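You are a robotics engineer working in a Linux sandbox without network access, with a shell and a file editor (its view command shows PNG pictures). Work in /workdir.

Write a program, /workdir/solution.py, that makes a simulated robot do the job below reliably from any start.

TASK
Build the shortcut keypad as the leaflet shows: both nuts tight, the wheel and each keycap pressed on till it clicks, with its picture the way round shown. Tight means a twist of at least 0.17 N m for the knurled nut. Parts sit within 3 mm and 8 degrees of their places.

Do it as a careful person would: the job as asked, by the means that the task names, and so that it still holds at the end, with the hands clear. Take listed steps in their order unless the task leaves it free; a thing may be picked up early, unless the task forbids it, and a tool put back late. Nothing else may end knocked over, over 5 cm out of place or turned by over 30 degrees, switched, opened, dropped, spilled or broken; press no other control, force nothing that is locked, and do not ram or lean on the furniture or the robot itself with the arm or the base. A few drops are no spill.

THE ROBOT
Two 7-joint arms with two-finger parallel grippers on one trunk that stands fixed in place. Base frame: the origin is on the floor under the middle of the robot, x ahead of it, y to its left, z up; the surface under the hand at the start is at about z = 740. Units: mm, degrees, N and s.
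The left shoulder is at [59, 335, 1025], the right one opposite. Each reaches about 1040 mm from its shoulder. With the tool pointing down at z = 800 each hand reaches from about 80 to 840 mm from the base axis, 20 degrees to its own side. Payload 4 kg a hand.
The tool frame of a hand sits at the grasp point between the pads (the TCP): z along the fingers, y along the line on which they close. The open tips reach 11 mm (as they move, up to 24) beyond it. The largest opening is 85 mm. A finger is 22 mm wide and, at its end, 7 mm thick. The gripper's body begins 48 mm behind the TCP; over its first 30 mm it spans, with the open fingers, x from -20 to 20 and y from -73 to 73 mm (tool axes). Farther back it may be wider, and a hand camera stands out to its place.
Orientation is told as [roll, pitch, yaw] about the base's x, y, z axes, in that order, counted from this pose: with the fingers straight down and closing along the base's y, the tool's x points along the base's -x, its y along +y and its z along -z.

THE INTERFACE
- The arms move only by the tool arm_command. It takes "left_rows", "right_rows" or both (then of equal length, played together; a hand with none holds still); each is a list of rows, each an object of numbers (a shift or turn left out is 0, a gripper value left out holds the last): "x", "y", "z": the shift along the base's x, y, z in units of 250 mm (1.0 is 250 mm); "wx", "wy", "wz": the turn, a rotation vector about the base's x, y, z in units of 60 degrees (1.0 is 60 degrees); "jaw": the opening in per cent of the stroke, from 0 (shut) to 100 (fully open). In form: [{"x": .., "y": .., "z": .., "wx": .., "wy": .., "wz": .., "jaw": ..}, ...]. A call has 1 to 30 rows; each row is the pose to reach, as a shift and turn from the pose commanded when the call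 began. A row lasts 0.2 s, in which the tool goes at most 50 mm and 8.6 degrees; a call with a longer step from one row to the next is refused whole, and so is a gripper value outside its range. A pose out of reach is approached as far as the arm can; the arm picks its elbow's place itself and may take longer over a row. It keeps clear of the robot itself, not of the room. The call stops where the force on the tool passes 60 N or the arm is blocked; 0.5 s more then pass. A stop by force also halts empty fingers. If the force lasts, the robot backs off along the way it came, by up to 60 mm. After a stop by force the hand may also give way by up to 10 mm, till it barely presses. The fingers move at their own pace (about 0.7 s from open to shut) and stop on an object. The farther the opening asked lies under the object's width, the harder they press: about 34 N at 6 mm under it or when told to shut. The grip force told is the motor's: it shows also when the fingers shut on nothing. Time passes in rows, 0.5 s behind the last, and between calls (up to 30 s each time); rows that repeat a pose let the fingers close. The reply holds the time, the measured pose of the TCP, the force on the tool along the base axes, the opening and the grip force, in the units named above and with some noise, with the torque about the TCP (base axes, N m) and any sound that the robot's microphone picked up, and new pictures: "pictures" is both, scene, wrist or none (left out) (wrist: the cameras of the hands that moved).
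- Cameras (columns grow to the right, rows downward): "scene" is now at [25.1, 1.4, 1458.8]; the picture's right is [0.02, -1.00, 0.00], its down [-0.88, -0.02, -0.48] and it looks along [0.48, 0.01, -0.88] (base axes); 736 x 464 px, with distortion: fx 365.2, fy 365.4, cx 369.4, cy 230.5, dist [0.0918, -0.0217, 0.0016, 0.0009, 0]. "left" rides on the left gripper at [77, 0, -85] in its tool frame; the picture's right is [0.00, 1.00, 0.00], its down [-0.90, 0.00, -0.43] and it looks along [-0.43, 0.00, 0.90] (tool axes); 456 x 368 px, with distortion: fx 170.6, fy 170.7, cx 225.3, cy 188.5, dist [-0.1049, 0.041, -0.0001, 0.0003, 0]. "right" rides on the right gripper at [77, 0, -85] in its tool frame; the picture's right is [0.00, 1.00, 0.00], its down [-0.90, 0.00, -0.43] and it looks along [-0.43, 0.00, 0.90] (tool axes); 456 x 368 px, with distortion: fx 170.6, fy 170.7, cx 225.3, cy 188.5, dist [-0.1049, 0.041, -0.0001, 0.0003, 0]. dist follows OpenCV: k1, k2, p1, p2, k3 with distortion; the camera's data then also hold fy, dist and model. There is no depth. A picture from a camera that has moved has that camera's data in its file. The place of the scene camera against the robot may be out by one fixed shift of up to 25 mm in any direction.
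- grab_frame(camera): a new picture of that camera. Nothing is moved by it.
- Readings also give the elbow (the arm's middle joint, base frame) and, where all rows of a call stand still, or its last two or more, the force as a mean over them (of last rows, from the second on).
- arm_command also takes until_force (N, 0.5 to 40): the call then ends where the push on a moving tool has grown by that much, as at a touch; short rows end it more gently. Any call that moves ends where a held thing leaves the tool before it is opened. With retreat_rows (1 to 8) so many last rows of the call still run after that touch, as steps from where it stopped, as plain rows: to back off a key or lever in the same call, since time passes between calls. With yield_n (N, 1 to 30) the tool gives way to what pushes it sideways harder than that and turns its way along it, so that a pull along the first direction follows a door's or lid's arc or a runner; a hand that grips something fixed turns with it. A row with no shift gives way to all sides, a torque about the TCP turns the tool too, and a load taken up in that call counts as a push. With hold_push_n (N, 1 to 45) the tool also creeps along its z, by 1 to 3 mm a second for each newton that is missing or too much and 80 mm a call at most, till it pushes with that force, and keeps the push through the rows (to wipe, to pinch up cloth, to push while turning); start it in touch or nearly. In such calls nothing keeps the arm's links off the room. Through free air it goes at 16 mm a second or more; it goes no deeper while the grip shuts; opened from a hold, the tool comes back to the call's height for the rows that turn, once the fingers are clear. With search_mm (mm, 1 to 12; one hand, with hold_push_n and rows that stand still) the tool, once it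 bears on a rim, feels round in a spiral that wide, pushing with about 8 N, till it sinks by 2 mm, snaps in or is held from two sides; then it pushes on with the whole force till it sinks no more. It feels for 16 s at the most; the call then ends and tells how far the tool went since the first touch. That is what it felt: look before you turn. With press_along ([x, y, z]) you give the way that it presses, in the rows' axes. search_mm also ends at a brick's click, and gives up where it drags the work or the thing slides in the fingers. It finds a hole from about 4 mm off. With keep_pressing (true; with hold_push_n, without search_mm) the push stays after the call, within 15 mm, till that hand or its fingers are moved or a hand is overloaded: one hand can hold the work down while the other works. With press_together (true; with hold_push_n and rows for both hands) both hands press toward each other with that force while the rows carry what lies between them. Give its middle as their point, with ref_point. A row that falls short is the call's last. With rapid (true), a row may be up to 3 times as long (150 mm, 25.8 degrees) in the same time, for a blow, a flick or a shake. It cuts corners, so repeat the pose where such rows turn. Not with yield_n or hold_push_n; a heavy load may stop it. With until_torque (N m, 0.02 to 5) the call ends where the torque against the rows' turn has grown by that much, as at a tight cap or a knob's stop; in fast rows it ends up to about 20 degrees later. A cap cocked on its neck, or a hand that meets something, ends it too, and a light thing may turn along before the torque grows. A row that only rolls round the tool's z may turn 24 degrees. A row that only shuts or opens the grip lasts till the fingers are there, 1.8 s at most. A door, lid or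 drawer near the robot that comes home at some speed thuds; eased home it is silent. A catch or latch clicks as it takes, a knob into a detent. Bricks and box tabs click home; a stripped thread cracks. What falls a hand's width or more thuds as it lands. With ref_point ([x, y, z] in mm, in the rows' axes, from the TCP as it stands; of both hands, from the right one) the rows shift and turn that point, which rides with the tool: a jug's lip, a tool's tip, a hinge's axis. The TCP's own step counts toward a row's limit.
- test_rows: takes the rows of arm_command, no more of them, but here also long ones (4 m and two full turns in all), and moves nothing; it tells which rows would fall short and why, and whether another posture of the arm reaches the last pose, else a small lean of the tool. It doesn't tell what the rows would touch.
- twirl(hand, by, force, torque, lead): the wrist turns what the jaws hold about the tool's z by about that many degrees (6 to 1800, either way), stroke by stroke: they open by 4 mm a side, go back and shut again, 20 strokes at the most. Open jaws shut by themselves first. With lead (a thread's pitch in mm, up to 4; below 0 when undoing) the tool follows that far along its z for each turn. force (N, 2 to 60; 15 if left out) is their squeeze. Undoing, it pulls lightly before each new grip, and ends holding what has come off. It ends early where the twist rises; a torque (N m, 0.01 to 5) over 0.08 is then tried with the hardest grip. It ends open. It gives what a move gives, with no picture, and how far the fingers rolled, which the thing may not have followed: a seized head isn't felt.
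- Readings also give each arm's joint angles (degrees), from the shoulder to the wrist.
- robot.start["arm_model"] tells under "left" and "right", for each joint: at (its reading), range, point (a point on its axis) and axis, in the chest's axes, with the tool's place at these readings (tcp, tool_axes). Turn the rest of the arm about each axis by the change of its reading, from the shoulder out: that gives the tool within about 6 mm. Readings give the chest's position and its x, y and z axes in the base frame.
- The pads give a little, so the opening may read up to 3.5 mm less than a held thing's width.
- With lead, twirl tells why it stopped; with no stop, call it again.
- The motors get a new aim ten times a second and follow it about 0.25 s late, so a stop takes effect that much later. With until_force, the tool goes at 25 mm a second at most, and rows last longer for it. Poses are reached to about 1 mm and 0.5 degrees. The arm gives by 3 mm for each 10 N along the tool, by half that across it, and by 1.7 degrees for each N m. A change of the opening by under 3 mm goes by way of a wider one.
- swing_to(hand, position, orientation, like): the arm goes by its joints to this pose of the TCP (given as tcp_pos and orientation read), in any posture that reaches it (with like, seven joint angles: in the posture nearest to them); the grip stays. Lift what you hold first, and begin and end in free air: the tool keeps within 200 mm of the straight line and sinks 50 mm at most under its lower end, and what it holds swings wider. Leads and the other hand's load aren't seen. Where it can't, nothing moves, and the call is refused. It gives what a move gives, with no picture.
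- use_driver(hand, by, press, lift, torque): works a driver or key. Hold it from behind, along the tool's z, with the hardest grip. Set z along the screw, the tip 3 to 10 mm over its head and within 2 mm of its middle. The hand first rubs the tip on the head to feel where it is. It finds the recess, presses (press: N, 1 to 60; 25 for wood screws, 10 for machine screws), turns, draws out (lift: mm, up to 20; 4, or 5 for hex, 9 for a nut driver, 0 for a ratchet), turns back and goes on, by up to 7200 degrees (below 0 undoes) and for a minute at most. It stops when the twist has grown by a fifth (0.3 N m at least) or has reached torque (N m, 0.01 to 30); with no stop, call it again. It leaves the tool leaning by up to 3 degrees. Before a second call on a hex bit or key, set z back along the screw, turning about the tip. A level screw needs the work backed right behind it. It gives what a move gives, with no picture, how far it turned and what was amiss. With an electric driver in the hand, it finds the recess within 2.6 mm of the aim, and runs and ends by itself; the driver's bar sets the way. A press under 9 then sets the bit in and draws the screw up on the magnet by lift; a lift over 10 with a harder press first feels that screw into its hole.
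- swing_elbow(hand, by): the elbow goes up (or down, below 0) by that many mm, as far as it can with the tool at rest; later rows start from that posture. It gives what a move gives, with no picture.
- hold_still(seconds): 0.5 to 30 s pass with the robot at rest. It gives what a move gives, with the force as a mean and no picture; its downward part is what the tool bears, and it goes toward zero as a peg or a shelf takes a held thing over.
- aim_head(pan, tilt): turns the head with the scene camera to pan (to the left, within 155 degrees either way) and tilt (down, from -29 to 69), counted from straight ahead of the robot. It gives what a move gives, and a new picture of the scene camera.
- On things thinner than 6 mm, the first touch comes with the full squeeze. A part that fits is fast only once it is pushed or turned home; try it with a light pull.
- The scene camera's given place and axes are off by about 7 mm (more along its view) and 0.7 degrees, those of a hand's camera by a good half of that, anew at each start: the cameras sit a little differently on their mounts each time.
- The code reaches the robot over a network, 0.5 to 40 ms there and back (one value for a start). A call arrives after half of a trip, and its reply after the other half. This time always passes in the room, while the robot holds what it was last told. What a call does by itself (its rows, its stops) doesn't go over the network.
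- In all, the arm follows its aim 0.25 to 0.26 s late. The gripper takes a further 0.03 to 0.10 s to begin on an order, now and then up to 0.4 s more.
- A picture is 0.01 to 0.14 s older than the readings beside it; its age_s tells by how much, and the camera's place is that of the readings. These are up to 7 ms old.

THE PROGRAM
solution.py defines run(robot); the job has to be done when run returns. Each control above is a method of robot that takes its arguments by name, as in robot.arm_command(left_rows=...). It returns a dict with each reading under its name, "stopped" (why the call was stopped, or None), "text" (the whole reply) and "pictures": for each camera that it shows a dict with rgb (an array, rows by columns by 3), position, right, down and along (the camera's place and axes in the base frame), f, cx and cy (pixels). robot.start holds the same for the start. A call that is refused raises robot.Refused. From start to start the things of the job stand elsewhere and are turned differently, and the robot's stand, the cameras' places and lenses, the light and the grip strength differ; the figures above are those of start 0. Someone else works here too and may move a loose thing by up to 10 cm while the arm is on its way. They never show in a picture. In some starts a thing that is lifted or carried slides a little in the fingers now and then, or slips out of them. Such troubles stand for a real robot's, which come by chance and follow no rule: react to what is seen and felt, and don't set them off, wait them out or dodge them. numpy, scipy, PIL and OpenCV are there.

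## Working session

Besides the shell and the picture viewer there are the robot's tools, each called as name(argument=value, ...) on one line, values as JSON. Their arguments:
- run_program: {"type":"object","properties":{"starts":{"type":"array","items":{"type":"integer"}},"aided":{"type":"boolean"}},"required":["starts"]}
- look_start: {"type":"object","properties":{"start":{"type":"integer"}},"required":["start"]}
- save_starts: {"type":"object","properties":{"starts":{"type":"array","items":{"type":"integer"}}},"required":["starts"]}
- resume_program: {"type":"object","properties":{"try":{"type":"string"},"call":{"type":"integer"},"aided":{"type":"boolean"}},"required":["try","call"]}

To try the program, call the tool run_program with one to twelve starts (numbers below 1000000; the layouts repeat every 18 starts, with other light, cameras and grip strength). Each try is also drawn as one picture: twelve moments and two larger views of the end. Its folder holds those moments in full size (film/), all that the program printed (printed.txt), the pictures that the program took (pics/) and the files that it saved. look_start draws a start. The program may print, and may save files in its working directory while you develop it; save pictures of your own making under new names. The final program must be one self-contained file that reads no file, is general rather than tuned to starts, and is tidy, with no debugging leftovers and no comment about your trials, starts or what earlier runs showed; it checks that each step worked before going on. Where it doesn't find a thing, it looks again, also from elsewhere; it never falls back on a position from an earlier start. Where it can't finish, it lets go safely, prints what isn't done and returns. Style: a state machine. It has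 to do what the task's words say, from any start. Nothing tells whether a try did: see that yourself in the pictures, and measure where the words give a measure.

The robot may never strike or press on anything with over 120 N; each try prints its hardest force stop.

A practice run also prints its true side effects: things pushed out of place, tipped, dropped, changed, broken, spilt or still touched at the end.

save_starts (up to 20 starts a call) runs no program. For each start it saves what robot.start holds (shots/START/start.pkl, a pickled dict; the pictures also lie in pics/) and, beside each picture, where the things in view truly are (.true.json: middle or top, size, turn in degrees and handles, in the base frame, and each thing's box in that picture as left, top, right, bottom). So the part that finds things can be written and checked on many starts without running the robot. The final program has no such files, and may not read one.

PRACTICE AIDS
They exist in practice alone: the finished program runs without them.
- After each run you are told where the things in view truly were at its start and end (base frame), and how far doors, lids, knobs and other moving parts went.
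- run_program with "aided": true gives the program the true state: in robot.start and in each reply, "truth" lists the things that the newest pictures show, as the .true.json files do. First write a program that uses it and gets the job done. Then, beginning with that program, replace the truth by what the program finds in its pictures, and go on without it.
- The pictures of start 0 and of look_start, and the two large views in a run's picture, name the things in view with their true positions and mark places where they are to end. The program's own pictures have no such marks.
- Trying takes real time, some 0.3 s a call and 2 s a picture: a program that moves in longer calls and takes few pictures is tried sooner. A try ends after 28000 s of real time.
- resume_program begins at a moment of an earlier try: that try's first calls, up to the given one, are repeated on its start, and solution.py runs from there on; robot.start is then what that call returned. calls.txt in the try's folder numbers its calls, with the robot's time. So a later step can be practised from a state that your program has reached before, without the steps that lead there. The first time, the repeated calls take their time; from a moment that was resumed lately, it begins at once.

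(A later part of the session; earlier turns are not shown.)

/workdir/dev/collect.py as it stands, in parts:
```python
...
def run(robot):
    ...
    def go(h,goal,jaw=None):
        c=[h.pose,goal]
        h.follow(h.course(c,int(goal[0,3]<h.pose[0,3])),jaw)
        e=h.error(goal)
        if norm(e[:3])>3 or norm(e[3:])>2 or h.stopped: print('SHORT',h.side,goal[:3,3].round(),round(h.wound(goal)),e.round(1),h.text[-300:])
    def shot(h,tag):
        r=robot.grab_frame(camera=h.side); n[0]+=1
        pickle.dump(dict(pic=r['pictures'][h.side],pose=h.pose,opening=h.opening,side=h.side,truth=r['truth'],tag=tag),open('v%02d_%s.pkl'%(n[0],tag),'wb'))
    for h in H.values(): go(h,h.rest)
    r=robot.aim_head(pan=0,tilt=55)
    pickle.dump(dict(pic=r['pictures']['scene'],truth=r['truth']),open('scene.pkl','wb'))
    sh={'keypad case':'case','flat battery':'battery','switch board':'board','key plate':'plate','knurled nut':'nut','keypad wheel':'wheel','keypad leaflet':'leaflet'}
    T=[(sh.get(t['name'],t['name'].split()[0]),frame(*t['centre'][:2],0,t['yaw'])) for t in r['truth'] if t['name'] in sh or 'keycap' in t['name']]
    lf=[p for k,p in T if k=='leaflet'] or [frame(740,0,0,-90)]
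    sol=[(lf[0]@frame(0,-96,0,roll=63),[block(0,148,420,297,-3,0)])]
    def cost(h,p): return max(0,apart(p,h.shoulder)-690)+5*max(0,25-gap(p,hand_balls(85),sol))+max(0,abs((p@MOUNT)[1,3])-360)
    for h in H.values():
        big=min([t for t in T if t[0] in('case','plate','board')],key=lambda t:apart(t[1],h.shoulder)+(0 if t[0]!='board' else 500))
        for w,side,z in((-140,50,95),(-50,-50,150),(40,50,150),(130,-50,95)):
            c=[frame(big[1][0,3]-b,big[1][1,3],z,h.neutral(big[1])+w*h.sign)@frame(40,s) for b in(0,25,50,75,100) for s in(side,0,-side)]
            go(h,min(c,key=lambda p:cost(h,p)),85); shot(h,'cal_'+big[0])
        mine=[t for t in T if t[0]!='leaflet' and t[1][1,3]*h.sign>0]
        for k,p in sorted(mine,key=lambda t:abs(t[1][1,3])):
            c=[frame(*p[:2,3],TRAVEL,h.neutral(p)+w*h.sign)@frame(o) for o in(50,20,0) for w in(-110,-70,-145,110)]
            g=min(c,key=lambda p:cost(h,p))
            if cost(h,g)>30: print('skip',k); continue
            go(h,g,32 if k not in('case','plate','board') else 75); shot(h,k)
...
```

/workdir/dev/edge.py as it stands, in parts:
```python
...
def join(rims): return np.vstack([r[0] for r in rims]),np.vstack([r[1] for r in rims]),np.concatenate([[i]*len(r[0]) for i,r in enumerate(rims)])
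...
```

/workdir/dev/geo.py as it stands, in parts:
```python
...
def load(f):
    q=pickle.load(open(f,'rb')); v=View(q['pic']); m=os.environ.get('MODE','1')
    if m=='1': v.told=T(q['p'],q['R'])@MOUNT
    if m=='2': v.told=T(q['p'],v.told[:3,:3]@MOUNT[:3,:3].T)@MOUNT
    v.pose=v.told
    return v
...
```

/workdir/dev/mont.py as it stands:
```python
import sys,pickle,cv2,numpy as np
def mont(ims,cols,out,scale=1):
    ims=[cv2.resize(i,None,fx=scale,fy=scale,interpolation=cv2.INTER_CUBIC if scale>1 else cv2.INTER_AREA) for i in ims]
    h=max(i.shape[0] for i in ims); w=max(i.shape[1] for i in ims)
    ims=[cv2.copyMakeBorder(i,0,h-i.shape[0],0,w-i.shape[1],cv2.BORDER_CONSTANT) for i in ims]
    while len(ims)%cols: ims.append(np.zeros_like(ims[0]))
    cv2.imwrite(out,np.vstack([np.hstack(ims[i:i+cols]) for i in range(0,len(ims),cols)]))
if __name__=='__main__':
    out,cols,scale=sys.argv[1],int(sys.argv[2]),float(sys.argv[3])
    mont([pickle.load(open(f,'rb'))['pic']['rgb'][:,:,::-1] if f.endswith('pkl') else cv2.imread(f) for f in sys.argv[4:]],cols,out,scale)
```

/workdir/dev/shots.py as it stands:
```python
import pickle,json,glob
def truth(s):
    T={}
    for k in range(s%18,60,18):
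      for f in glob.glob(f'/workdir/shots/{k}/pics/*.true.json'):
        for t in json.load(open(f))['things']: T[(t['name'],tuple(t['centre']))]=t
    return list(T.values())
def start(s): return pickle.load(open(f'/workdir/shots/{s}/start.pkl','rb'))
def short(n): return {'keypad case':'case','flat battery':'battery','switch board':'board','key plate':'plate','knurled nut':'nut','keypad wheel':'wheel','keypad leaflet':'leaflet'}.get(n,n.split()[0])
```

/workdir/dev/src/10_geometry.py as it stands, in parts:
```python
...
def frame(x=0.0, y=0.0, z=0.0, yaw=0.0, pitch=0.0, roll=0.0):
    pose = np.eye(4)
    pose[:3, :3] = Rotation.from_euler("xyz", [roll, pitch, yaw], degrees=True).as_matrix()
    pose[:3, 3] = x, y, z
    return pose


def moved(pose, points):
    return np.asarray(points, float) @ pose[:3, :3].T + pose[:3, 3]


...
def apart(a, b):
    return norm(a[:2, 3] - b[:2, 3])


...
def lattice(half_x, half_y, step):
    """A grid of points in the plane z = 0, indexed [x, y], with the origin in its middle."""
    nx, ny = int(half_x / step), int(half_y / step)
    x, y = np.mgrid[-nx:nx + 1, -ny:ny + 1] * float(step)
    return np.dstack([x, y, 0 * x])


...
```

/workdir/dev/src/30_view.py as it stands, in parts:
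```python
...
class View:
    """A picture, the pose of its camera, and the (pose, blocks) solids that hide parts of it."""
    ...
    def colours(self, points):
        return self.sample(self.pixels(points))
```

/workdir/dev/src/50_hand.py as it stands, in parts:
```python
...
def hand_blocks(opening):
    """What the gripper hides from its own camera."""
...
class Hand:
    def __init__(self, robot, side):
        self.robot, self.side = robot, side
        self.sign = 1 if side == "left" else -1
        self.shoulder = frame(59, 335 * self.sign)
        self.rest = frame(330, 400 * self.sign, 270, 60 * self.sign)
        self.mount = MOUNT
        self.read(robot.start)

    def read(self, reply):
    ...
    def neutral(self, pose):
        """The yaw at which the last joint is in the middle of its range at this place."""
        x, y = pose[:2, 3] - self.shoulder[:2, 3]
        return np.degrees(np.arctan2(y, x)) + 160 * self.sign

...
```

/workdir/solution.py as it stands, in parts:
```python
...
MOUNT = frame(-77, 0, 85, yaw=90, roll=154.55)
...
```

```bash
cd /workdir; head -c 1200 runs/011_start1/calls.txt; python3 -c "
from solution import *
import glob
np.set_printoptions(precision=2,suppress=True,linewidth=200)
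for f in sorted(glob.glob('runs/011_start1/v*.pkl')):
    q=pickle.load(open(f,'rb')); print(f[-16:],np.array(q['pic']['position'])-[0,0,740]-(q['pose']@MOUNT)[:3,3],q['pic'].get('age_s'),[t['centre'] for t in q['truth'] if 'board' in t['name']],q['pose'][:3,3])
"
```

```text
1 3.4 s arm_command
2 6.3 s arm_command
3 7.3 s aim_head
4 11.4 s arm_command
5 11.4 s grab_frame
6 14.1 s arm_command
7 14.1 s grab_frame
8 16.3 s arm_command
9 16.3 s grab_frame
10 18.7 s arm_command
11 18.7 s grab_frame
12 23.7 s arm_command
13 23.7 s grab_frame
14 25.2 s arm_command
15 25.2 s grab_frame
16 26.3 s arm_command
17 26.3 s grab_frame
18 28.3 s arm_command
19 28.3 s grab_frame
20 30.0 s arm_command
21 30.0 s grab_frame
22 32.0 s arm_command
23 36.6 s arm_command
24 36.7 s grab_frame
25 39.6 s arm_command
26 39.6 s grab_frame
27 41.4 s arm_command
28 41.4 s grab_frame
29 44.1 s arm_command
30 44.1 s grab_frame
31 49.3 s arm_command
32 49.3 s grab_frame
33 50.8 s arm_command
34 50.8 s grab_frame
35 51.9 s arm_command
36 51.9 s grab_frame
37 53.0 s arm_command
38 53.0 s grab_frame
39 54.5 s arm_command
40 54.5 s grab_frame
41 55.9 s arm_command
42 55.9 s grab_frame
43 57.4 s arm_command
44 57.4 s grab_frame
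45 59.1 s arm_command
46 59.1 s grab_frame
47 61.2 s arm_command
48 61.2 s grab_frame
49 62.9 s arm_command
v01_cal_case.pkl [-0.09  0.64  0.2 ] 0.047 [[394.0, 295.0, 751.0]] [510.2  51.7  97. ]
v02_cal_case.pkl [-0.03  1.34  0.5 ] 0.034 [[394.0, 295.0, 751.0]] [514.1  39.4 147.6]
v03_cal_case.pkl [-0.41  0.84 -0.  ] 0.023 [[394.0, 295.0, 751.0]] [400.9 -17.5 150.8]
v04_cal_case.pkl [-0.27  0.52  0.27] 0.031 [[394.0, 295.0, 751.0]] [395.5  -5.2  93.4]
rt1/v05_case.pkl [0.16 0.88 0.1 ] 0.043 [[394.0, 295.0, 751.0]] [502.1  25.3  86.6]
/v06_battery.pkl [0.09 1.19 0.13] 0.046 [[394.0, 295.0, 751.0]] [371.4 161.4  81. ]
art1/v07_nut.pkl [0.24 0.99 0.2 ] 0.027 [[394.0, 295.0, 751.0]] [440.3 191.5  83.9]
t1/v08_plate.pkl [-0.07  1.22  0.23] 0.047 [[394.0, 295.0, 751.0]] [602.7 263.2  85.7]
t1/v09_board.pkl [-0.07  0.71  0.53] 0.039 [[347.0, 316.0, 751.0]] [429.  329.4  83.6]
v10_cal_case.pkl [ 0.46 -0.23 -1.07] 0.039 [[347.0, 316.0, 751.0]] [475.7  77.5  95.3]
v11_cal_case.pkl [ 0.36 -0.43 -1.27] 0.041 [[347.0, 316.0, 751.0]] [421.6 -36.7 148.2]
v12_cal_case.pkl [ 0.43 -0.55 -0.87] 0.045 [[347.0, 316.0, 751.0]] [436.  -45.  150.8]
v13_cal_case.pkl [ 0.56 -0.13 -1.1 ] 0.039 [[347.0, 316.0, 751.0]] [487.7  70.3  92.8]
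t1/v14_wheel.pkl [ 0.69 -0.32 -1.37] 0.05 [[347.0, 316.0, 751.0]] [629.8 -83.6  85.8]
art1/v15_red.pkl [ 0.54 -0.45 -0.96] 0.039 [[347.0, 316.0, 751.0]] [ 488.8 -110.    85.3]
1/v16_orange.pkl [ 0.48 -0.61 -1.2 ] 0.043 [[347.0, 316.0, 751.0]] [ 570.9 -147.4   83.7]
1/v17_yellow.pkl [ 0.62 -0.57 -1.17] 0.038 [[347.0, 316.0, 751.0]] [ 524.9 -177.4   84.7]
art1/v18_nut.pkl [ 0.49 -0.38 -1.23] 0.04 [[347.0, 316.0, 751.0]] [ 367.  -170.6   81.7]
rt1/v19_blue.pkl [ 0.87 -0.18 -1.04] 0.044 [[347.0, 316.0, 751.0]] [ 483.7 -185.7   83.9]
t1/v20_green.pkl [ 0.8  -0.65 -1.2 ] 0.02 [[347.0, 316.0, 751.0]] [ 442.3 -347.5   86.2]
t1/v21_black.pkl [ 0.66 -0.41 -1.17] 0.021 [[347.0, 316.0, 751.0]] [ 630.3 -423.5   81.8]
t1/v22_white.pkl [ 0.49 -0.41 -1.27] 0.048 [[347.0, 316.0, 751.0]] [ 358.8 -458.1   85.8]
```

View /workdir/runs/011_start1/film.png

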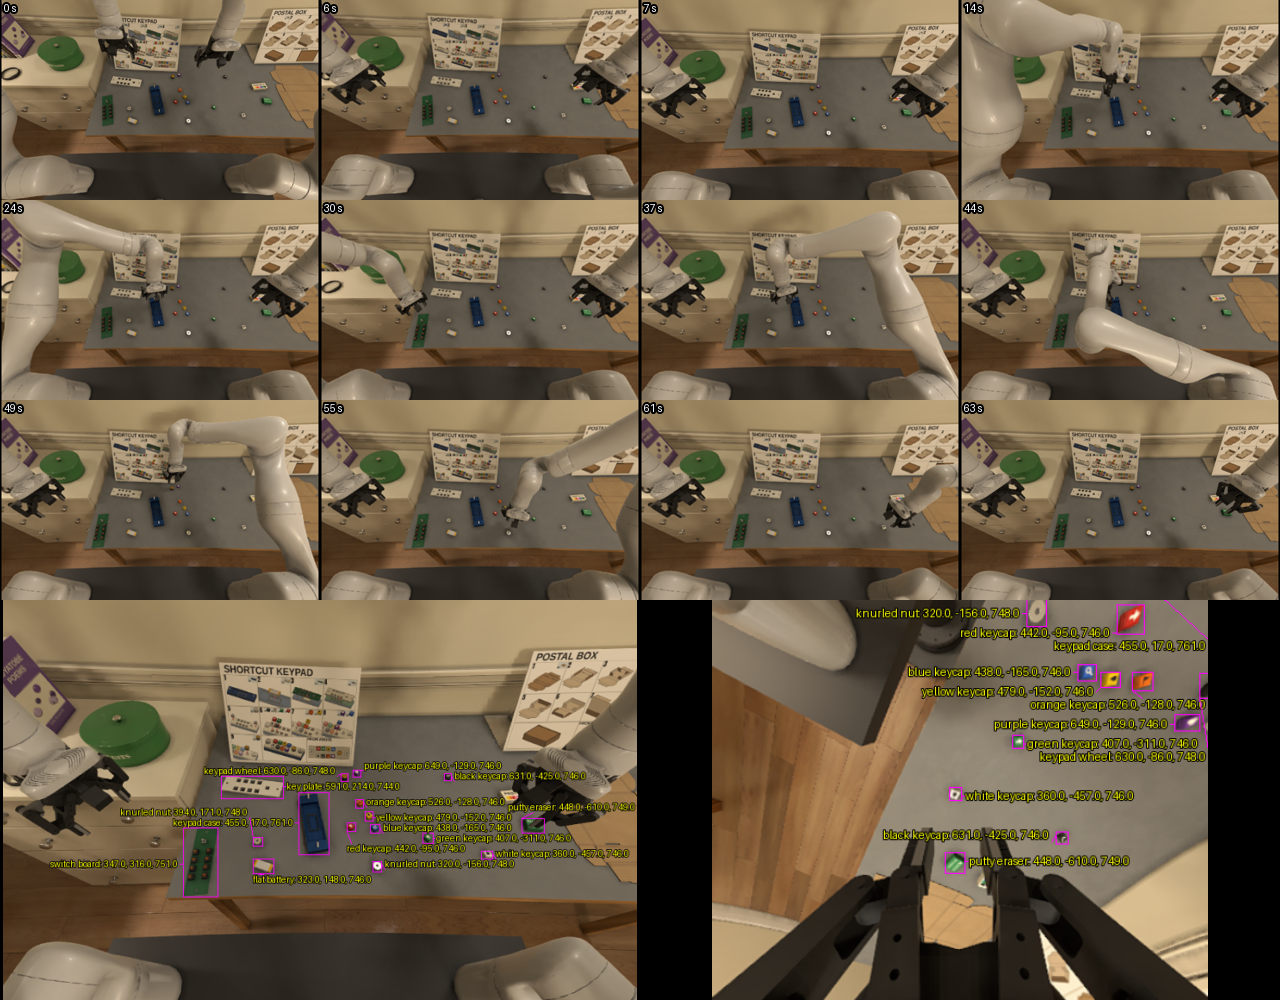

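```bash
cd /workdir/dev; sed -i 's/frame(330, 400 \* self.sign, 270, 60 \* self.sign)/frame(400, 420 * self.sign, 280, 80 * self.sign)/; s/+ 160 \* self.sign/+ 165 * self.sign/' src/50_hand.py
python3 - <<'EOF'
s=open('collect.py').read()
s=s.replace("norm(e[:3])>3 or","norm(e[:3])>6 or").replace("(130,-50,95)","(100,-50,95)").replace("(40,50,150)","(20,50,150)").replace("(-50,-50,150)","(-65,-50,150)").replace("(-140,50,95)","(-150,50,95)")
s=s.replace("sol=[(lf[0]@","lf.sort(key=lambda p:-p[1,3]); sol=[(lf[0]@")
open('collect.py','w').write(s)
EOF
cat src/10_geometry.py src/30_view.py src/50_hand.py collect.py > ../solution.py
```

```text
(no output)
```

run_program(starts=[3,4,5,6,7,8,9,11,13,15,16,17], aided=true)

```text
start 3: the program ran to its end; ended at 62 s after 51 calls; force stops 0; side effects: none; picture: runs/012_start3/film.png
truly, at the start (base frame, mm): keypad case middle [265.0, -28.0, 761.0], turned 96.0 degrees; flat battery middle [436.0, 107.0, 746.0], turned -67.0 degrees; switch board middle [355.0, 277.0, 751.0], turned 137.0 degrees; key plate middle [556.0, 277.0, 744.0], turned -84.0 degrees; knurled nut middle [494.0, 132.0, 748.0], turned 60.0 degrees; knurled nut middle [443.0, -57.0, 748.0], turned 17.0 degrees; red keycap middle [353.0, -17.0, 746.0], turned -15.0 degrees; green keycap middle [278.0, -254.0, 746.0], turned -172.0 degrees; yellow keycap middle [362.0, -156.0, 746.0], turned -75.0 degrees; blue keycap middle [398.0, 12.0, 746.0], turned -127.0 degrees; white keycap middle [544.0, -93.0, 746.0], turned -91.0 degrees; black keycap middle [414.0, -305.0, 746.0], turned -24.0 degrees; orange keycap middle [485.0, -97.0, 746.0], turned -119.0 degrees; purple keycap middle [577.0, 90.0, 746.0], turned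 63.0 degrees; keypad wheel middle [507.0, -34.0, 748.0], turned -13.0 degrees; lid middle [650.0, 620.0, 908.0], turned -95.0 degrees
truly, at the end (base frame, mm): keypad case middle [265.0, -28.0, 761.0], turned 96.0 degrees; flat battery middle [436.0, 107.0, 746.0], turned -67.0 degrees; switch board middle [355.0, 277.0, 751.0], turned 137.0 degrees; key plate middle [556.0, 277.0, 744.0], turned -84.0 degrees; knurled nut middle [494.0, 132.0, 748.0], turned 60.0 degrees; knurled nut middle [443.0, -57.0, 748.0], turned 17.0 degrees; red keycap middle [353.0, -17.0, 746.0], turned -15.0 degrees; green keycap middle [278.0, -254.0, 746.0], turned -172.0 degrees; yellow keycap middle [362.0, -156.0, 746.0], turned -75.0 degrees; blue keycap middle [398.0, 12.0, 746.0], turned -127.0 degrees; white keycap middle [544.0, -93.0, 746.0], turned -91.0 degrees; black keycap middle [414.0, -305.0, 746.0], turned -24.0 degrees; orange keycap middle [485.0, -97.0, 746.0], turned -119.0 degrees; purple keycap middle [577.0, 90.0, 746.0], turned 63.0 degrees; keypad wheel middle [507.0, -34.0, 748.0], turned -13.0 degrees; putty eraser middle [398.0, -560.0, 749.0], turned -98.0 degrees
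real 43.62568664550781 time_s: 62.3
left_tc

start 4: the program ran to its end; ended at 65 s after 51 calls; force stops 0; side effects: none; picture: runs/012_start4/film.png
truly, at the start (base frame, mm): keypad case middle [508.0, -63.0, 761.0], turned 153.0 degrees; flat battery middle [338.0, -31.0, 746.0], turned 50.0 degrees; switch board middle [289.0, 129.0, 751.0], turned 89.0 degrees; key plate middle [459.0, 164.0, 744.0], turned -84.0 degrees; knurled nut middle [263.0, 283.0, 748.0], turned 54.0 degrees; knurled nut middle [359.0, 167.0, 748.0], turned 55.0 degrees; red keycap middle [506.0, -273.0, 746.0], turned 99.0 degrees; green keycap middle [444.0, -220.0, 746.0], turned -142.0 degrees; yellow keycap middle [381.0, 58.0, 746.0], turned 81.0 degrees; blue keycap middle [318.0, -265.0, 746.0], turned 115.0 degrees; white keycap middle [581.0, -240.0, 746.0], turned 82.0 degrees; black keycap middle [510.0, -370.0, 746.0], turned 120.0 degrees; orange keycap middle [558.0, 36.0, 746.0], turned -139.0 degrees; purple keycap middle [543.0, -411.0, 746.0], turned -51.0 degrees; keypad wheel middle [366.0, -135.0, 748.0], turned 85.0 degrees; pastels middle [498.0, -600.0, 750.0], turned -84.0 degrees
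truly, at the end (base frame, mm): keypad case middle [508.0, -63.0, 761.0], turned 153.0 degrees; flat battery middle [338.0, -31.0, 746.0], turned 50.0 degrees; switch board middle [289.0, 129.0, 751.0], turned 89.0 degrees; key plate middle [459.0, 164.0, 744.0], turned -84.0 degrees; knurled nut middle [263.0, 283.0, 748.0], turned 54.0 degrees; knurled nut middle [359.0, 167.0, 748.0], turned 55.0 degrees; red keycap middle [506.0, -273.0, 746.0], turned 99.0 degrees; green keycap middle [444.0, -220.0, 746.0], turned -142.0 degrees; yellow keycap middle [381.0, 58.0, 746.0], turned 81.0 degrees; blue keycap middle [318.0, -265.0, 746.0], turned 115.0 degrees; white keycap middle [581.0, -240.0, 746.0], turned 82.0 degrees; black keycap middle [510.0, -370.0, 746.0], turned 120.0 degrees; orange keycap middle [558.0, 36.0, 746.0], turned -139.0 degrees; purple keycap middle [543.0, -411.0, 746.0], turned -51.0 degrees; keypad wheel middle [366.0, -135.0, 748.0], turned 85.0 degrees; lid middle [650.0, 570.0, 908.0], turned -95.0 degrees
real 43.831263303756714 time_s: 64.8
left_tc

start 5: the program ran to its end; ended at 65 s after 49 calls; force stops 0; side effects: none; picture: runs/012_start5/film.png
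truly, at the start (base frame, mm): keypad case middle [534.0, -7.0, 761.0], turned 95.0 degrees; flat battery middle [371.0, 92.0, 746.0], turned -134.0 degrees; switch board middle [429.0, 254.0, 751.0], turned -166.0 degrees; key plate middle [627.0, 251.0, 744.0], turned 68.0 degrees; knurled nut middle [340.0, 163.0, 748.0], turned 120.0 degrees; knurled nut middle [523.0, 142.0, 748.0], turned 131.0 degrees; red keycap middle [550.0, -221.0, 746.0], turned -173.0 degrees; green keycap middle [663.0, -402.0, 746.0], turned 79.0 degrees; yellow keycap middle [687.0, -54.0, 746.0], turned -125.0 degrees; blue keycap middle [518.0, -266.0, 746.0], turned -8.0 degrees; white keycap middle [447.0, 6.0, 746.0], turned 153.0 degrees; black keycap middle [591.0, -211.0, 746.0], turned 106.0 degrees; orange keycap middle [634.0, -13.0, 746.0], turned -69.0 degrees; purple keycap middle [467.0, -81.0, 746.0], turned -121.0 degrees; keypad wheel middle [541.0, -164.0, 748.0], turned 86.0 degrees; pastels middle [598.0, -600.0, 750.0], turned -84.0 degrees
truly, at the end (base frame, mm): keypad case middle [534.0, -7.0, 761.0], turned 95.0 degrees; flat battery middle [371.0, 92.0, 746.0], turned -134.0 degrees; switch board middle [486.0, 279.0, 751.0], turned -166.0 degrees; key plate middle [627.0, 251.0, 744.0], turned 68.0 degrees; knurled nut middle [340.0, 163.0, 748.0], turned 120.0 degrees; knurled nut middle [523.0, 142.0, 748.0], turned 131.0 degrees; red keycap middle [550.0, -221.0, 746.0], turned -173.0 degrees; green keycap middle [663.0, -402.0, 746.0], turned 79.0 degrees; yellow keycap middle [687.0, -54.0, 746.0], turned -125.0 degrees; blue keycap middle [518.0, -266.0, 746.0], turned -8.0 degrees; white keycap middle [447.0, 6.0, 746.0], turned 153.0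 degrees; black keycap middle [591.0, -211.0, 746.0], turned 106.0 degrees; orange keycap middle [634.0, -13.0, 746.0], turned -69.0 degrees; purple keycap middle [467.0, -81.0, 746.0], turned -121.0 degrees; keypad wheel middle [541.0, -164.0, 748.0], turned 86.0 degrees; putty eraser middle [498.0, -610.0, 749.0], turned -98.0 degrees
skip yellow
real 43.77569603919983 time_s: 65.3
left_tc

start 6: the program ran to its end; ended at 61 s after 49 calls; force stops 0; side effects: none; picture: runs/012_start6/film.png
truly, at the start (base frame, mm): keypad case middle [632.0, -215.0, 761.0], turned -108.0 degrees; flat battery middle [510.0, 116.0, 746.0], turned 137.0 degrees; switch board middle [438.0, 311.0, 751.0], turned 93.0 degrees; key plate middle [547.0, 276.0, 744.0], turned -87.0 degrees; knurled nut middle [390.0, 56.0, 748.0], turned 148.0 degrees; knurled nut middle [288.0, 105.0, 748.0], turned 179.0 degrees; red keycap middle [442.0, 0.0, 746.0], turned -31.0 degrees; green keycap middle [335.0, -97.0, 746.0], turned -19.0 degrees; yellow keycap middle [512.0, 55.0, 746.0], turned 170.0 degrees; blue keycap middle [512.0, -120.0, 746.0], turned -112.0 degrees; white keycap middle [283.0, 29.0, 746.0], turned 116.0 degrees; black keycap middle [334.0, 31.0, 746.0], turned -173.0 degrees; orange keycap middle [495.0, -193.0, 746.0], turned -111.0 degrees; purple keycap middle [423.0, -183.0, 746.0], turned -2.0 degrees; keypad wheel middle [571.0, 116.0, 748.0], turned -167.0 degrees; putty eraser middle [448.0, -460.0, 749.0], turned -98.0 degrees
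truly, at the end (base frame, mm): keypad case middle [632.0, -215.0, 761.0], turned -108.0 degrees; flat battery middle [510.0, 116.0, 746.0], turned 137.0 degrees; switch board middle [438.0, 311.0, 751.0], turned 93.0 degrees; key plate middle [547.0, 276.0, 744.0], turned -87.0 degrees; knurled nut middle [390.0, 56.0, 748.0], turned 148.0 degrees; knurled nut middle [288.0, 105.0, 748.0], turned 179.0 degrees; red keycap middle [442.0, 0.0, 746.0], turned -31.0 degrees; green keycap middle [335.0, -97.0, 746.0], turned -19.0 degrees; yellow keycap middle [512.0, 55.0, 746.0], turned 170.0 degrees; blue keycap middle [512.0, -120.0, 746.0], turned -112.0 degrees; white keycap middle [283.0, 29.0, 746.0], turned 116.0 degrees; black keycap middle [334.0, 31.0, 746.0], turned -173.0 degrees; orange keycap middle [495.0, -193.0, 746.0], turned -111.0 degrees; purple keycap middle [423.0, -183.0, 746.0], turned -2.0 degrees; keypad wheel middle [571.0, 116.0, 748.0], turned -167.0 degrees; putty eraser middle [448.0, -460.0, 749.0], turned -98.0 degrees
real 41.73861265182495 time_s: 60.8
left_tc

start 7: the program ran to its end; ended at 72 s after 49 calls; force stops 0; side effects: none; picture: runs/012_start7/film.png
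truly, at the start (base frame, mm): keypad case middle [582.0, 70.0, 761.0], turned -162.0 degrees; flat battery middle [411.0, 235.0, 746.0], turned -30.0 degrees; switch board middle [511.0, 258.0, 751.0], turned -79.0 degrees; key plate middle [628.0, 315.0, 744.0], turned -91.0 degrees; knurled nut middle [613.0, 178.0, 748.0], turned -135.0 degrees; knurled nut middle [369.0, 109.0, 748.0], turned 65.0 degrees; red keycap middle [677.0, -47.0, 746.0], turned 116.0 degrees; green keycap middle [494.0, -80.0, 746.0], turned -94.0 degrees; yellow keycap middle [370.0, 174.0, 746.0], turned -116.0 degrees; blue keycap middle [432.0, 82.0, 746.0], turned 4.0 degrees; white keycap middle [634.0, -349.0, 746.0], turned -44.0 degrees; black keycap middle [400.0, -96.0, 746.0], turned 149.0 degrees; orange keycap middle [550.0, -367.0, 746.0], turned 9.0 degrees; purple keycap middle [628.0, -268.0, 746.0], turned 157.0 degrees; keypad wheel middle [418.0, 19.0, 748.0], turned 33.0 degrees; putty eraser middle [498.0, -510.0, 749.0], turned -98.0 degrees
truly, at the end (base frame, mm): keypad case middle [582.0, 70.0, 761.0], turned -162.0 degrees; flat battery middle [411.0, 235.0, 746.0], turned -30.0 degrees; switch board middle [511.0, 258.0, 751.0], turned -79.0 degrees; key plate middle [628.0, 315.0, 744.0], turned -91.0 degrees; knurled nut middle [613.0, 178.0, 748.0], turned -135.0 degrees; knurled nut middle [369.0, 109.0, 748.0], turned 65.0 degrees; red keycap middle [677.0, -47.0, 746.0], turned 116.0 degrees; green keycap middle [494.0, -80.0, 746.0], turned -94.0 degrees; yellow keycap middle [370.0, 174.0, 746.0], turned -116.0 degrees; blue keycap middle [432.0, 82.0, 746.0], turned 4.0 degrees; white keycap middle [634.0, -349.0, 746.0], turned -44.0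 degrees; black keycap middle [400.0, -96.0, 746.0], turned 149.0 degrees; orange keycap middle [550.0, -367.0, 746.0], turned 9.0 degrees; purple keycap middle [628.0, -268.0, 746.0], turned 157.0 degrees; keypad wheel middle [418.0, 19.0, 748.0], turned 33.0 degrees; putty eraser middle [498.0, -510.0, 749.0], turned -98.0 degrees
skip red
real 47.24649000167847 time_s: 71.8
left_tc

start 8: the program ran to its end; ended at 65 s after 51 calls; force stops 0; side effects: none; picture: runs/012_start8/film.png
truly, at the start (base frame, mm): keypad case middle [429.0, 71.0, 761.0], turned 6.0 degrees; flat battery middle [411.0, 230.0, 746.0], turned -6.0 degrees; switch board middle [507.0, 340.0, 751.0], turned 88.0 degrees; key plate middle [604.0, 214.0, 744.0], turned 92.0 degrees; knurled nut middle [351.0, 410.0, 748.0], turned -113.0 degrees; knurled nut middle [384.0, -79.0, 748.0], turned -139.0 degrees; red keycap middle [579.0, -63.0, 746.0], turned -36.0 degrees; green keycap middle [413.0, -1.0, 746.0], turned -154.0 degrees; yellow keycap middle [584.0, -204.0, 746.0], turned -135.0 degrees; blue keycap middle [544.0, 146.0, 746.0], turned -168.0 degrees; white keycap middle [474.0, 150.0, 746.0], turned -136.0 degrees; black keycap middle [485.0, -94.0, 746.0], turned 0.0 degrees; orange keycap middle [522.0, -187.0, 746.0], turned 17.0 degrees; purple keycap middle [636.0, -123.0, 746.0], turned -76.0 degrees; keypad wheel middle [360.0, -195.0, 748.0], turned -71.0 degrees
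truly, at the end (base frame, mm): keypad case middle [429.0, 71.0, 761.0], turned 6.0 degrees; flat battery middle [411.0, 230.0, 746.0], turned -6.0 degrees; switch board middle [432.0, 347.0, 751.0], turned 93.0 degrees; key plate middle [604.0, 214.0, 744.0], turned 92.0 degrees; knurled nut middle [351.0, 410.0, 748.0], turned -113.0 degrees; knurled nut middle [384.0, -79.0, 748.0], turned -139.0 degrees; red keycap middle [579.0, -63.0, 746.0], turned -36.0 degrees; green keycap middle [413.0, -1.0, 746.0], turned -154.0 degrees; yellow keycap middle [584.0, -204.0, 746.0], turned -135.0 degrees; blue keycap middle [544.0, 146.0, 746.0], turned -168.0 degrees; white keycap middle [474.0, 150.0, 746.0], turned -136.0 degrees; black keycap middle [485.0, -94.0, 746.0], turned 0.0 degrees; orange keycap middle [522.0, -187.0, 746.0], turned 17.0 degrees; purple keycap middle [636.0, -123.0, 746.0], turned -76.0 degrees; keypad wheel middle [360.0, -195.0, 748.0], turned -71.0 degrees; putty eraser middle [448.0, -510.0, 749.0], turned -98.0 degrees
SHORT right [ 592. -253.   84.] 75 [ 1.7 -6.2 -2.2 -0.1 -0.2  0. ] rce: 0.0
right_joint angles: [9.4, 43.5, 1.2, 84.5, -1.1, 52.1, 91.2]
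right_elbow: [349.1, -288.2, 1325.4]
right joints allow a turn about the tool's z of: [310.0, -130.0]
chest position: [-0.1, -0.1, 1024.7]
chest axes: [[1.0, 0.0, 0.0], [0.0, 1.0, 0.0], [0.0, 0.0, 1.0]]
head pan, tilt: [0.1, 55.0]
SHORT right [ 400. -420.  280.] 99 [-2.8  5.1  4.7  0.2  0.1  0.1] right_joint angles: [-13.3, 8.5, 2.7, 103.2, -0.3, 68.2, 116.0]
right_elbow: [120.5, -347.1, 1440.0]
right joints allow a turn about the tool's z of: [300.0, -60.0]
chest position: [-0.1, -0.1, 1024.7]
chest axes: [[1.0, -0.0001, 0.0], [0.0001, 1.0, 0.0], [0.0, 0.0, 1.0]]
head pan, tilt: [0.1, 55.0]
real 46.28387427330017 time_s: 64.8
left_tc

start 9: the program ran to its end; ended at 69 s after 51 calls; force stops 0; side effects: none; picture: runs/012_start9/film.png
truly, at the start (base frame, mm): keypad case middle [486.0, 80.0, 761.0], turned 46.0 degrees; flat battery middle [271.0, 112.0, 746.0], turned 85.0 degrees; switch board middle [412.0, 285.0, 751.0], turned -99.0 degrees; key plate middle [562.0, 312.0, 744.0], turned -89.0 degrees; knurled nut middle [708.0, 309.0, 748.0], turned 5.0 degrees; knurled nut middle [326.0, 292.0, 748.0], turned -117.0 degrees; red keycap middle [429.0, -79.0, 746.0], turned 70.0 degrees; green keycap middle [497.0, -44.0, 746.0], turned 60.0 degrees; yellow keycap middle [359.0, -140.0, 746.0], turned -159.0 degrees; blue keycap middle [383.0, -84.0, 746.0], turned -108.0 degrees; white keycap middle [641.0, -210.0, 746.0], turned 126.0 degrees; black keycap middle [303.0, -97.0, 746.0], turned -83.0 degrees; orange keycap middle [350.0, -270.0, 746.0], turned 11.0 degrees; purple keycap middle [505.0, -117.0, 746.0], turned -180.0 degrees; keypad wheel middle [451.0, -249.0, 748.0], turned 29.0 degrees; keypad leaflet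 middle [735.0, 42.0, 873.0], turned -82.0 degrees
truly, at the end (base frame, mm): keypad case middle [486.0, 80.0, 761.0], turned 46.0 degrees; flat battery middle [271.0, 112.0, 746.0], turned 85.0 degrees; switch board middle [412.0, 285.0, 751.0], turned -99.0 degrees; key plate middle [562.0, 312.0, 744.0], turned -89.0 degrees; knurled nut middle [708.0, 309.0, 748.0], turned 5.0 degrees; knurled nut middle [326.0, 292.0, 748.0], turned -117.0 degrees; red keycap middle [429.0, -79.0, 746.0], turned 70.0 degrees; green keycap middle [497.0, -44.0, 746.0], turned 60.0 degrees; yellow keycap middle [359.0, -140.0, 746.0], turned -159.0 degrees; blue keycap middle [383.0, -84.0, 746.0], turned -108.0 degrees; white keycap middle [641.0, -210.0, 746.0], turned 126.0 degrees; black keycap middle [303.0, -97.0, 746.0], turned -83.0 degrees; orange keycap middle [350.0, -270.0, 746.0], turned 11.0 degrees; purple keycap middle [505.0, -117.0, 746.0], turned -180.0 degrees; keypad wheel middle [451.0, -249.0, 748.0], turned 29.0 degrees; putty eraser middle [398.0, -510.0, 749.0], turned -98.0 degrees
real 46.713600873947144 time_s: 68.6
left_tc

start 11: the program ran to its end; ended at 60 s after 45 calls; force stops 0; side effects: none; picture: runs/012_start11/film.png
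truly, at the start (base frame, mm): keypad case middle [536.0, 66.0, 761.0], turned -109.0 degrees; flat battery middle [357.0, 246.0, 746.0], turned 28.0 degrees; switch board middle [514.0, 310.0, 751.0], turned -96.0 degrees; key plate middle [657.0, 294.0, 744.0], turned -90.0 degrees; knurled nut middle [672.0, 32.0, 748.0], turned -69.0 degrees; knurled nut middle [679.0, 102.0, 748.0], turned -22.0 degrees; red keycap middle [570.0, -170.0, 746.0], turned -114.0 degrees; green keycap middle [577.0, -242.0, 746.0], turned 123.0 degrees; yellow keycap middle [329.0, 154.0, 746.0], turned 17.0 degrees; blue keycap middle [637.0, 132.0, 746.0], turned -152.0 degrees; white keycap middle [420.0, 191.0, 746.0], turned 66.0 degrees; black keycap middle [710.0, -247.0, 746.0], turned -77.0 degrees; orange keycap middle [430.0, 83.0, 746.0], turned -41.0 degrees; purple keycap middle [617.0, -201.0, 746.0], turned 105.0 degrees; keypad wheel middle [418.0, -20.0, 748.0], turned -58.0 degrees
truly, at the end (base frame, mm): keypad case middle [536.0, 66.0, 761.0], turned -109.0 degrees; flat battery middle [357.0, 246.0, 746.0], turned 28.0 degrees; switch board middle [514.0, 310.0, 751.0], turned -96.0 degrees; key plate middle [657.0, 294.0, 744.0], turned -90.0 degrees; knurled nut middle [672.0, 32.0, 748.0], turned -69.0 degrees; knurled nut middle [679.0, 102.0, 748.0], turned -22.0 degrees; red keycap middle [570.0, -170.0, 746.0], turned -114.0 degrees; green keycap middle [577.0, -242.0, 746.0], turned 123.0 degrees; yellow keycap middle [329.0, 154.0, 746.0], turned 17.0 degrees; blue keycap middle [637.0, 132.0, 746.0], turned -152.0 degrees; white keycap middle [420.0, 191.0, 746.0], turned 66.0 degrees; black keycap middle [710.0, -247.0, 746.0], turned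 -77.0 degrees; orange keycap middle [430.0, 83.0, 746.0], turned -41.0 degrees; purple keycap middle [617.0, -201.0, 746.0], turned 105.0 degrees; keypad wheel middle [418.0, -20.0, 748.0], turned -58.0 degrees; putty eraser middle [498.0, -510.0, 749.0], turned -98.0 degrees
skip nut
skip nut
SHORT left [637. 132.  84.] -145 [ 1.8  5.8  2.1  0.1 -0.3 -0.2] ce: 0.1
right_joint angles: [-31.2, 8.8, -18.5, 102.4, 2.9, 69.4, 112.0]
right_elbow: [110.9, -366.5, 1438.0]
left joints allow a turn about the tool's z of: [50.0, -360.0]
chest position: [-0.0, 0.2, 1025.0]
chest axes: [[1.0, 0.0, 0.0], [0.0, 1.0, 0.0], [0.0, 0.0, 1.0]]
head pan, tilt: [0.1, 55.0]
skip black
real 39.88895010948181 time_s: 60.5
left_tc

start 13: the program ran to its end; ended at 63 s after 49 calls; force stops 0; side effects: none; picture: runs/012_start13/film.png
truly, at the start (base frame, mm): keypad case middle [434.0, 40.0, 761.0], turned 109.0 degrees; flat battery middle [317.0, 64.0, 746.0], turned -68.0 degrees; switch board middle [415.0, 252.0, 751.0], turned 94.0 degrees; key plate middle [542.0, 281.0, 744.0], turned -96.0 degrees; knurled nut middle [605.0, 29.0, 748.0], turned 75.0 degrees; knurled nut middle [556.0, 62.0, 748.0], turned 118.0 degrees; red keycap middle [557.0, -30.0, 746.0], turned 162.0 degrees; green keycap middle [335.0, -138.0, 746.0], turned 77.0 degrees; yellow keycap middle [388.0, -230.0, 746.0], turned -23.0 degrees; blue keycap middle [608.0, -239.0, 746.0], turned -146.0 degrees; white keycap middle [437.0, -350.0, 746.0], turned -36.0 degrees; black keycap middle [403.0, -114.0, 746.0], turned 151.0 degrees; orange keycap middle [448.0, -259.0, 746.0], turned 156.0 degrees; purple keycap middle [280.0, -201.0, 746.0], turned 47.0 degrees; keypad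 wheel middle [652.0, -181.0, 748.0], turned 72.0 degrees; keypad leaflet middle [743.0, 81.0, 873.0], turned -88.0 degrees
truly, at the end (base frame, mm): keypad case middle [434.0, 40.0, 761.0], turned 109.0 degrees; flat battery middle [317.0, 64.0, 746.0], turned -68.0 degrees; switch board middle [415.0, 252.0, 751.0], turned 94.0 degrees; key plate middle [542.0, 281.0, 744.0], turned -96.0 degrees; knurled nut middle [605.0, 29.0, 748.0], turned 75.0 degrees; knurled nut middle [556.0, 62.0, 748.0], turned 118.0 degrees; red keycap middle [557.0, -30.0, 746.0], turned 162.0 degrees; green keycap middle [335.0, -138.0, 746.0], turned 77.0 degrees; yellow keycap middle [388.0, -230.0, 746.0], turned -23.0 degrees; blue keycap middle [608.0, -239.0, 746.0], turned -146.0 degrees; white keycap middle [437.0, -350.0, 746.0], turned -36.0 degrees; black keycap middle [403.0, -114.0, 746.0], turned 151.0 degrees; orange keycap middle [448.0, -259.0, 746.0], turned 156.0 degrees; purple keycap middle [280.0, -201.0, 746.0], turned 47.0 degrees; keypad wheel middle [652.0, -181.0, 748.0], turned 72.0 degrees; putty eraser middle [398.0, -560.0, 749.0], turned -98.0 degrees
skip wheel
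real 42.71124577522278 time_s: 62.9
left_tc

start 15: the program ran to its end; ended at 71 s after 51 calls; force stops 0; side effects: none; picture: runs/012_start15/film.png
truly, at the start (base frame, mm): keypad case middle [431.0, -19.0, 761.0], turned -90.0 degrees; flat battery middle [331.0, 304.0, 746.0], turned 70.0 degrees; switch board middle [456.0, 205.0, 751.0], turned -85.0 degrees; key plate middle [550.0, 73.0, 744.0], turned 91.0 degrees; knurled nut middle [283.0, -53.0, 748.0], turned -176.0 degrees; knurled nut middle [349.0, -123.0, 748.0], turned 61.0 degrees; red keycap middle [428.0, -238.0, 746.0], turned 78.0 degrees; green keycap middle [392.0, -163.0, 746.0], turned 79.0 degrees; yellow keycap middle [370.0, 44.0, 746.0], turned 53.0 degrees; blue keycap middle [397.0, -290.0, 746.0], turned -92.0 degrees; white keycap middle [562.0, -290.0, 746.0], turned 47.0 degrees; black keycap middle [514.0, -119.0, 746.0], turned 169.0 degrees; orange keycap middle [457.0, -176.0, 746.0], turned 12.0 degrees; purple keycap middle [308.0, 5.0, 746.0], turned 106.0 degrees; keypad wheel middle [350.0, -10.0, 748.0], turned -76.0 degrees; keypad leaflet middle [724.0, -94.0, 873.0], turned -98.0 degrees
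truly, at the end (base frame, mm): keypad case middle [431.0, -19.0, 761.0], turned -90.0 degrees; flat battery middle [331.0, 304.0, 746.0], turned 70.0 degrees; switch board middle [456.0, 205.0, 751.0], turned -85.0 degrees; key plate middle [550.0, 73.0, 744.0], turned 91.0 degrees; knurled nut middle [283.0, -53.0, 748.0], turned -176.0 degrees; knurled nut middle [349.0, -123.0, 748.0], turned 61.0 degrees; red keycap middle [428.0, -238.0, 746.0], turned 78.0 degrees; green keycap middle [392.0, -163.0, 746.0], turned 79.0 degrees; yellow keycap middle [370.0, 44.0, 746.0], turned 53.0 degrees; blue keycap middle [397.0, -290.0, 746.0], turned -92.0 degrees; white keycap middle [562.0, -290.0, 746.0], turned 47.0 degrees; black keycap middle [514.0, -119.0, 746.0], turned 169.0 degrees; orange keycap middle [457.0, -176.0, 746.0], turned 12.0 degrees; purple keycap middle [308.0, 5.0, 746.0], turned 106.0 degrees; keypad wheel middle [350.0, -10.0, 748.0], turned -76.0 degrees; lid middle [650.0, 570.0, 908.0], turned -95.0 degrees
real 50.062947511672974 time_s: 70.5
left_tc

start 16: the program ran to its end; ended at 63 s after 51 calls; force stops 0; side effects: none; picture: runs/012_start16/film.png
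truly, at the start (base frame, mm): keypad case middle [446.0, 49.0, 761.0], turned -91.0 degrees; flat battery middle [364.0, -10.0, 746.0], turned 52.0 degrees; switch board middle [396.0, 277.0, 751.0], turned -112.0 degrees; key plate middle [567.0, 323.0, 744.0], turned -75.0 degrees; knurled nut middle [262.0, 153.0, 748.0], turned -132.0 degrees; knurled nut middle [255.0, 207.0, 748.0], turned -27.0 degrees; red keycap middle [348.0, -98.0, 746.0], turned -47.0 degrees; green keycap middle [395.0, -78.0, 746.0], turned -176.0 degrees; yellow keycap middle [422.0, -277.0, 746.0], turned -8.0 degrees; blue keycap middle [327.0, -236.0, 746.0], turned -2.0 degrees; white keycap middle [321.0, 55.0, 746.0], turned 26.0 degrees; black keycap middle [509.0, 33.0, 746.0], turned 14.0 degrees; orange keycap middle [560.0, -137.0, 746.0], turned 87.0 degrees; purple keycap middle [271.0, 49.0, 746.0], turned -135.0 degrees; keypad wheel middle [509.0, -152.0, 748.0], turned 164.0 degrees; keypad leaflet middle [742.0, 113.0, 873.0], turned -90.0 degrees
truly, at the end (base frame, mm): keypad case middle [446.0, 49.0, 761.0], turned -91.0 degrees; flat battery middle [364.0, -10.0, 746.0], turned 52.0 degrees; switch board middle [396.0, 277.0, 751.0], turned -112.0 degrees; key plate middle [567.0, 323.0, 744.0], turned -75.0 degrees; knurled nut middle [262.0, 153.0, 748.0], turned -132.0 degrees; knurled nut middle [255.0, 207.0, 748.0], turned -27.0 degrees; red keycap middle [348.0, -98.0, 746.0], turned -47.0 degrees; green keycap middle [395.0, -78.0, 746.0], turned -176.0 degrees; yellow keycap middle [422.0, -277.0, 746.0], turned -8.0 degrees; blue keycap middle [327.0, -236.0, 746.0], turned -2.0 degrees; white keycap middle [283.0, 104.0, 746.0], turned 17.0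 degrees; black keycap middle [509.0, 33.0, 746.0], turned 14.0 degrees; orange keycap middle [560.0, -137.0, 746.0], turned 87.0 degrees; purple keycap middle [271.0, 49.0, 746.0], turned -135.0 degrees; keypad wheel middle [509.0, -152.0, 748.0], turned 164.0 degrees; putty eraser middle [398.0, -510.0, 749.0], turned -98.0 degrees
real 44.37061882019043 time_s: 63.0
left_tc

start 17: the program ran to its end; ended at 65 s after 47 calls; force stops 0; side effects: none; picture: runs/012_start17/film.png
truly, at the start (base frame, mm): keypad case middle [490.0, -117.0, 761.0], turned -4.0 degrees; flat battery middle [437.0, 103.0, 746.0], turned 38.0 degrees; switch board middle [467.0, 262.0, 751.0], turned -75.0 degrees; key plate middle [657.0, 281.0, 744.0], turned -74.0 degrees; knurled nut middle [377.0, 192.0, 748.0], turned 150.0 degrees; knurled nut middle [652.0, 126.0, 748.0], turned 27.0 degrees; red keycap middle [574.0, -303.0, 746.0], turned -163.0 degrees; green keycap middle [417.0, -190.0, 746.0], turned -176.0 degrees; yellow keycap middle [526.0, 60.0, 746.0], turned 122.0 degrees; blue keycap middle [558.0, -198.0, 746.0], turned 53.0 degrees; white keycap middle [682.0, -275.0, 746.0], turned 35.0 degrees; black keycap middle [707.0, -63.0, 746.0], turned -135.0 degrees; orange keycap middle [480.0, -227.0, 746.0], turned -75.0 degrees; purple keycap middle [422.0, -298.0, 746.0], turned 166.0 degrees; keypad wheel middle [579.0, 86.0, 748.0], turned -29.0 degrees; keypad leaflet middle [860.0, -1.0, 873.0], turned -89.0 degrees
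truly, at the end (base frame, mm): keypad case middle [490.0, -117.0, 761.0], turned -4.0 degrees; flat battery middle [437.0, 103.0, 746.0], turned 38.0 degrees; switch board middle [467.0, 262.0, 751.0], turned -75.0 degrees; key plate middle [657.0, 281.0, 744.0], turned -74.0 degrees; knurled nut middle [377.0, 192.0, 748.0], turned 150.0 degrees; knurled nut middle [652.0, 126.0, 748.0], turned 27.0 degrees; red keycap middle [574.0, -303.0, 746.0], turned -163.0 degrees; green keycap middle [417.0, -190.0, 746.0], turned -176.0 degrees; yellow keycap middle [526.0, 60.0, 746.0], turned 122.0 degrees; blue keycap middle [558.0, -198.0, 746.0], turned 53.0 degrees; white keycap middle [682.0, -275.0, 746.0], turned 35.0 degrees; black keycap middle [707.0, -63.0, 746.0], turned -135.0 degrees; orange keycap middle [480.0, -227.0, 746.0], turned -75.0 degrees; purple keycap middle [422.0, -298.0, 746.0], turned 166.0 degrees; keypad wheel middle [579.0, 86.0, 748.0], turned -29.0 degrees; putty eraser middle [498.0, -560.0, 749.0], turned -98.0 degrees
skip nut
skip black
real 46.12157082557678 time_s: 64.6
left_tc
```

```bash
cd /workdir/dev; cat > data.py <<'EOF'
import sys,glob,pickle,warnings
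sys.path.insert(0,'/workdir/dev')
from mont import mont
exec(''.join(open(f).read() for f in sorted(glob.glob('/workdir/dev/src/*.py'))))
np.set_printoptions(precision=2,suppress=True,linewidth=200)
from shots import short
def things(tr): return [(short(t['name']),frame(*t['centre'][:2],t['foot_top_z'][0]-740,t['yaw'])) for t in tr]
def camera_told(pic):
    u,_,v=np.linalg.svd(np.c_[pic['right'],pic['down'],pic['along']]); m=frame(*(np.array(pic['position'])-[0,0,740])); m[:3,:3]=u@v; return m
def loadv(f,mount=None):
    q=pickle.load(open(f,'rb'))
    if 'pose' in q:
        v=View(q['pic'],q['pose']@(q.get('mount',MOUNT) if mount is None else mount[q['side']]),[(q['pose'],hand_blocks(q['opening']))])
    else: v=View(q['pic'],camera_told(q['pic']))
    v.q=q; v.things=things(q.get('truth') or []); v.f=f
    return v
def nearest(v,k):
    c=[p for n,p in v.things if n==k]
    return min(c,key=lambda p:apart(p,v.q['pose']@frame(-30))) if c else None
def bgr(a): return np.ascontiguousarray(a.clip(0,255).astype(np.uint8)[:,:,::-1])
def up(a): return a[::-1,::-1]
RUNS=sorted(glob.glob('/workdir/runs/01[12]_start*'),key=lambda s:int(s.split('start')[1]))
EOF
python3 -c "
from data import *
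K='red green yellow blue white black orange purple wheel nut battery'.split()
ims=[]
for k in K:
  for r in RUNS:
    fs=glob.glob(r+'/v??_%s.pkl'%k)
    if not fs: ims.append(np.zeros((10,10,3),np.uint8)); continue
    v=loadv(fs[0]); p=nearest(v,k); h=32 if k=='battery' else 20
    ims.append(bgr(np.rot90(v.colours(moved(p@frame(z=12.6),lattice(h,h,h/55))))))
mont(ims,14,'../tmp/a.png')
ims=[]
for r in RUNS[::2][:6]:
    v=loadv(r+'/scene.pkl'); ims.append(bgr(up(v.colours(moved(frame(500,-60),lattice(380,620,2))))))
mont(ims,3,'../tmp/b.png')
"
```

```text
(no output)
```

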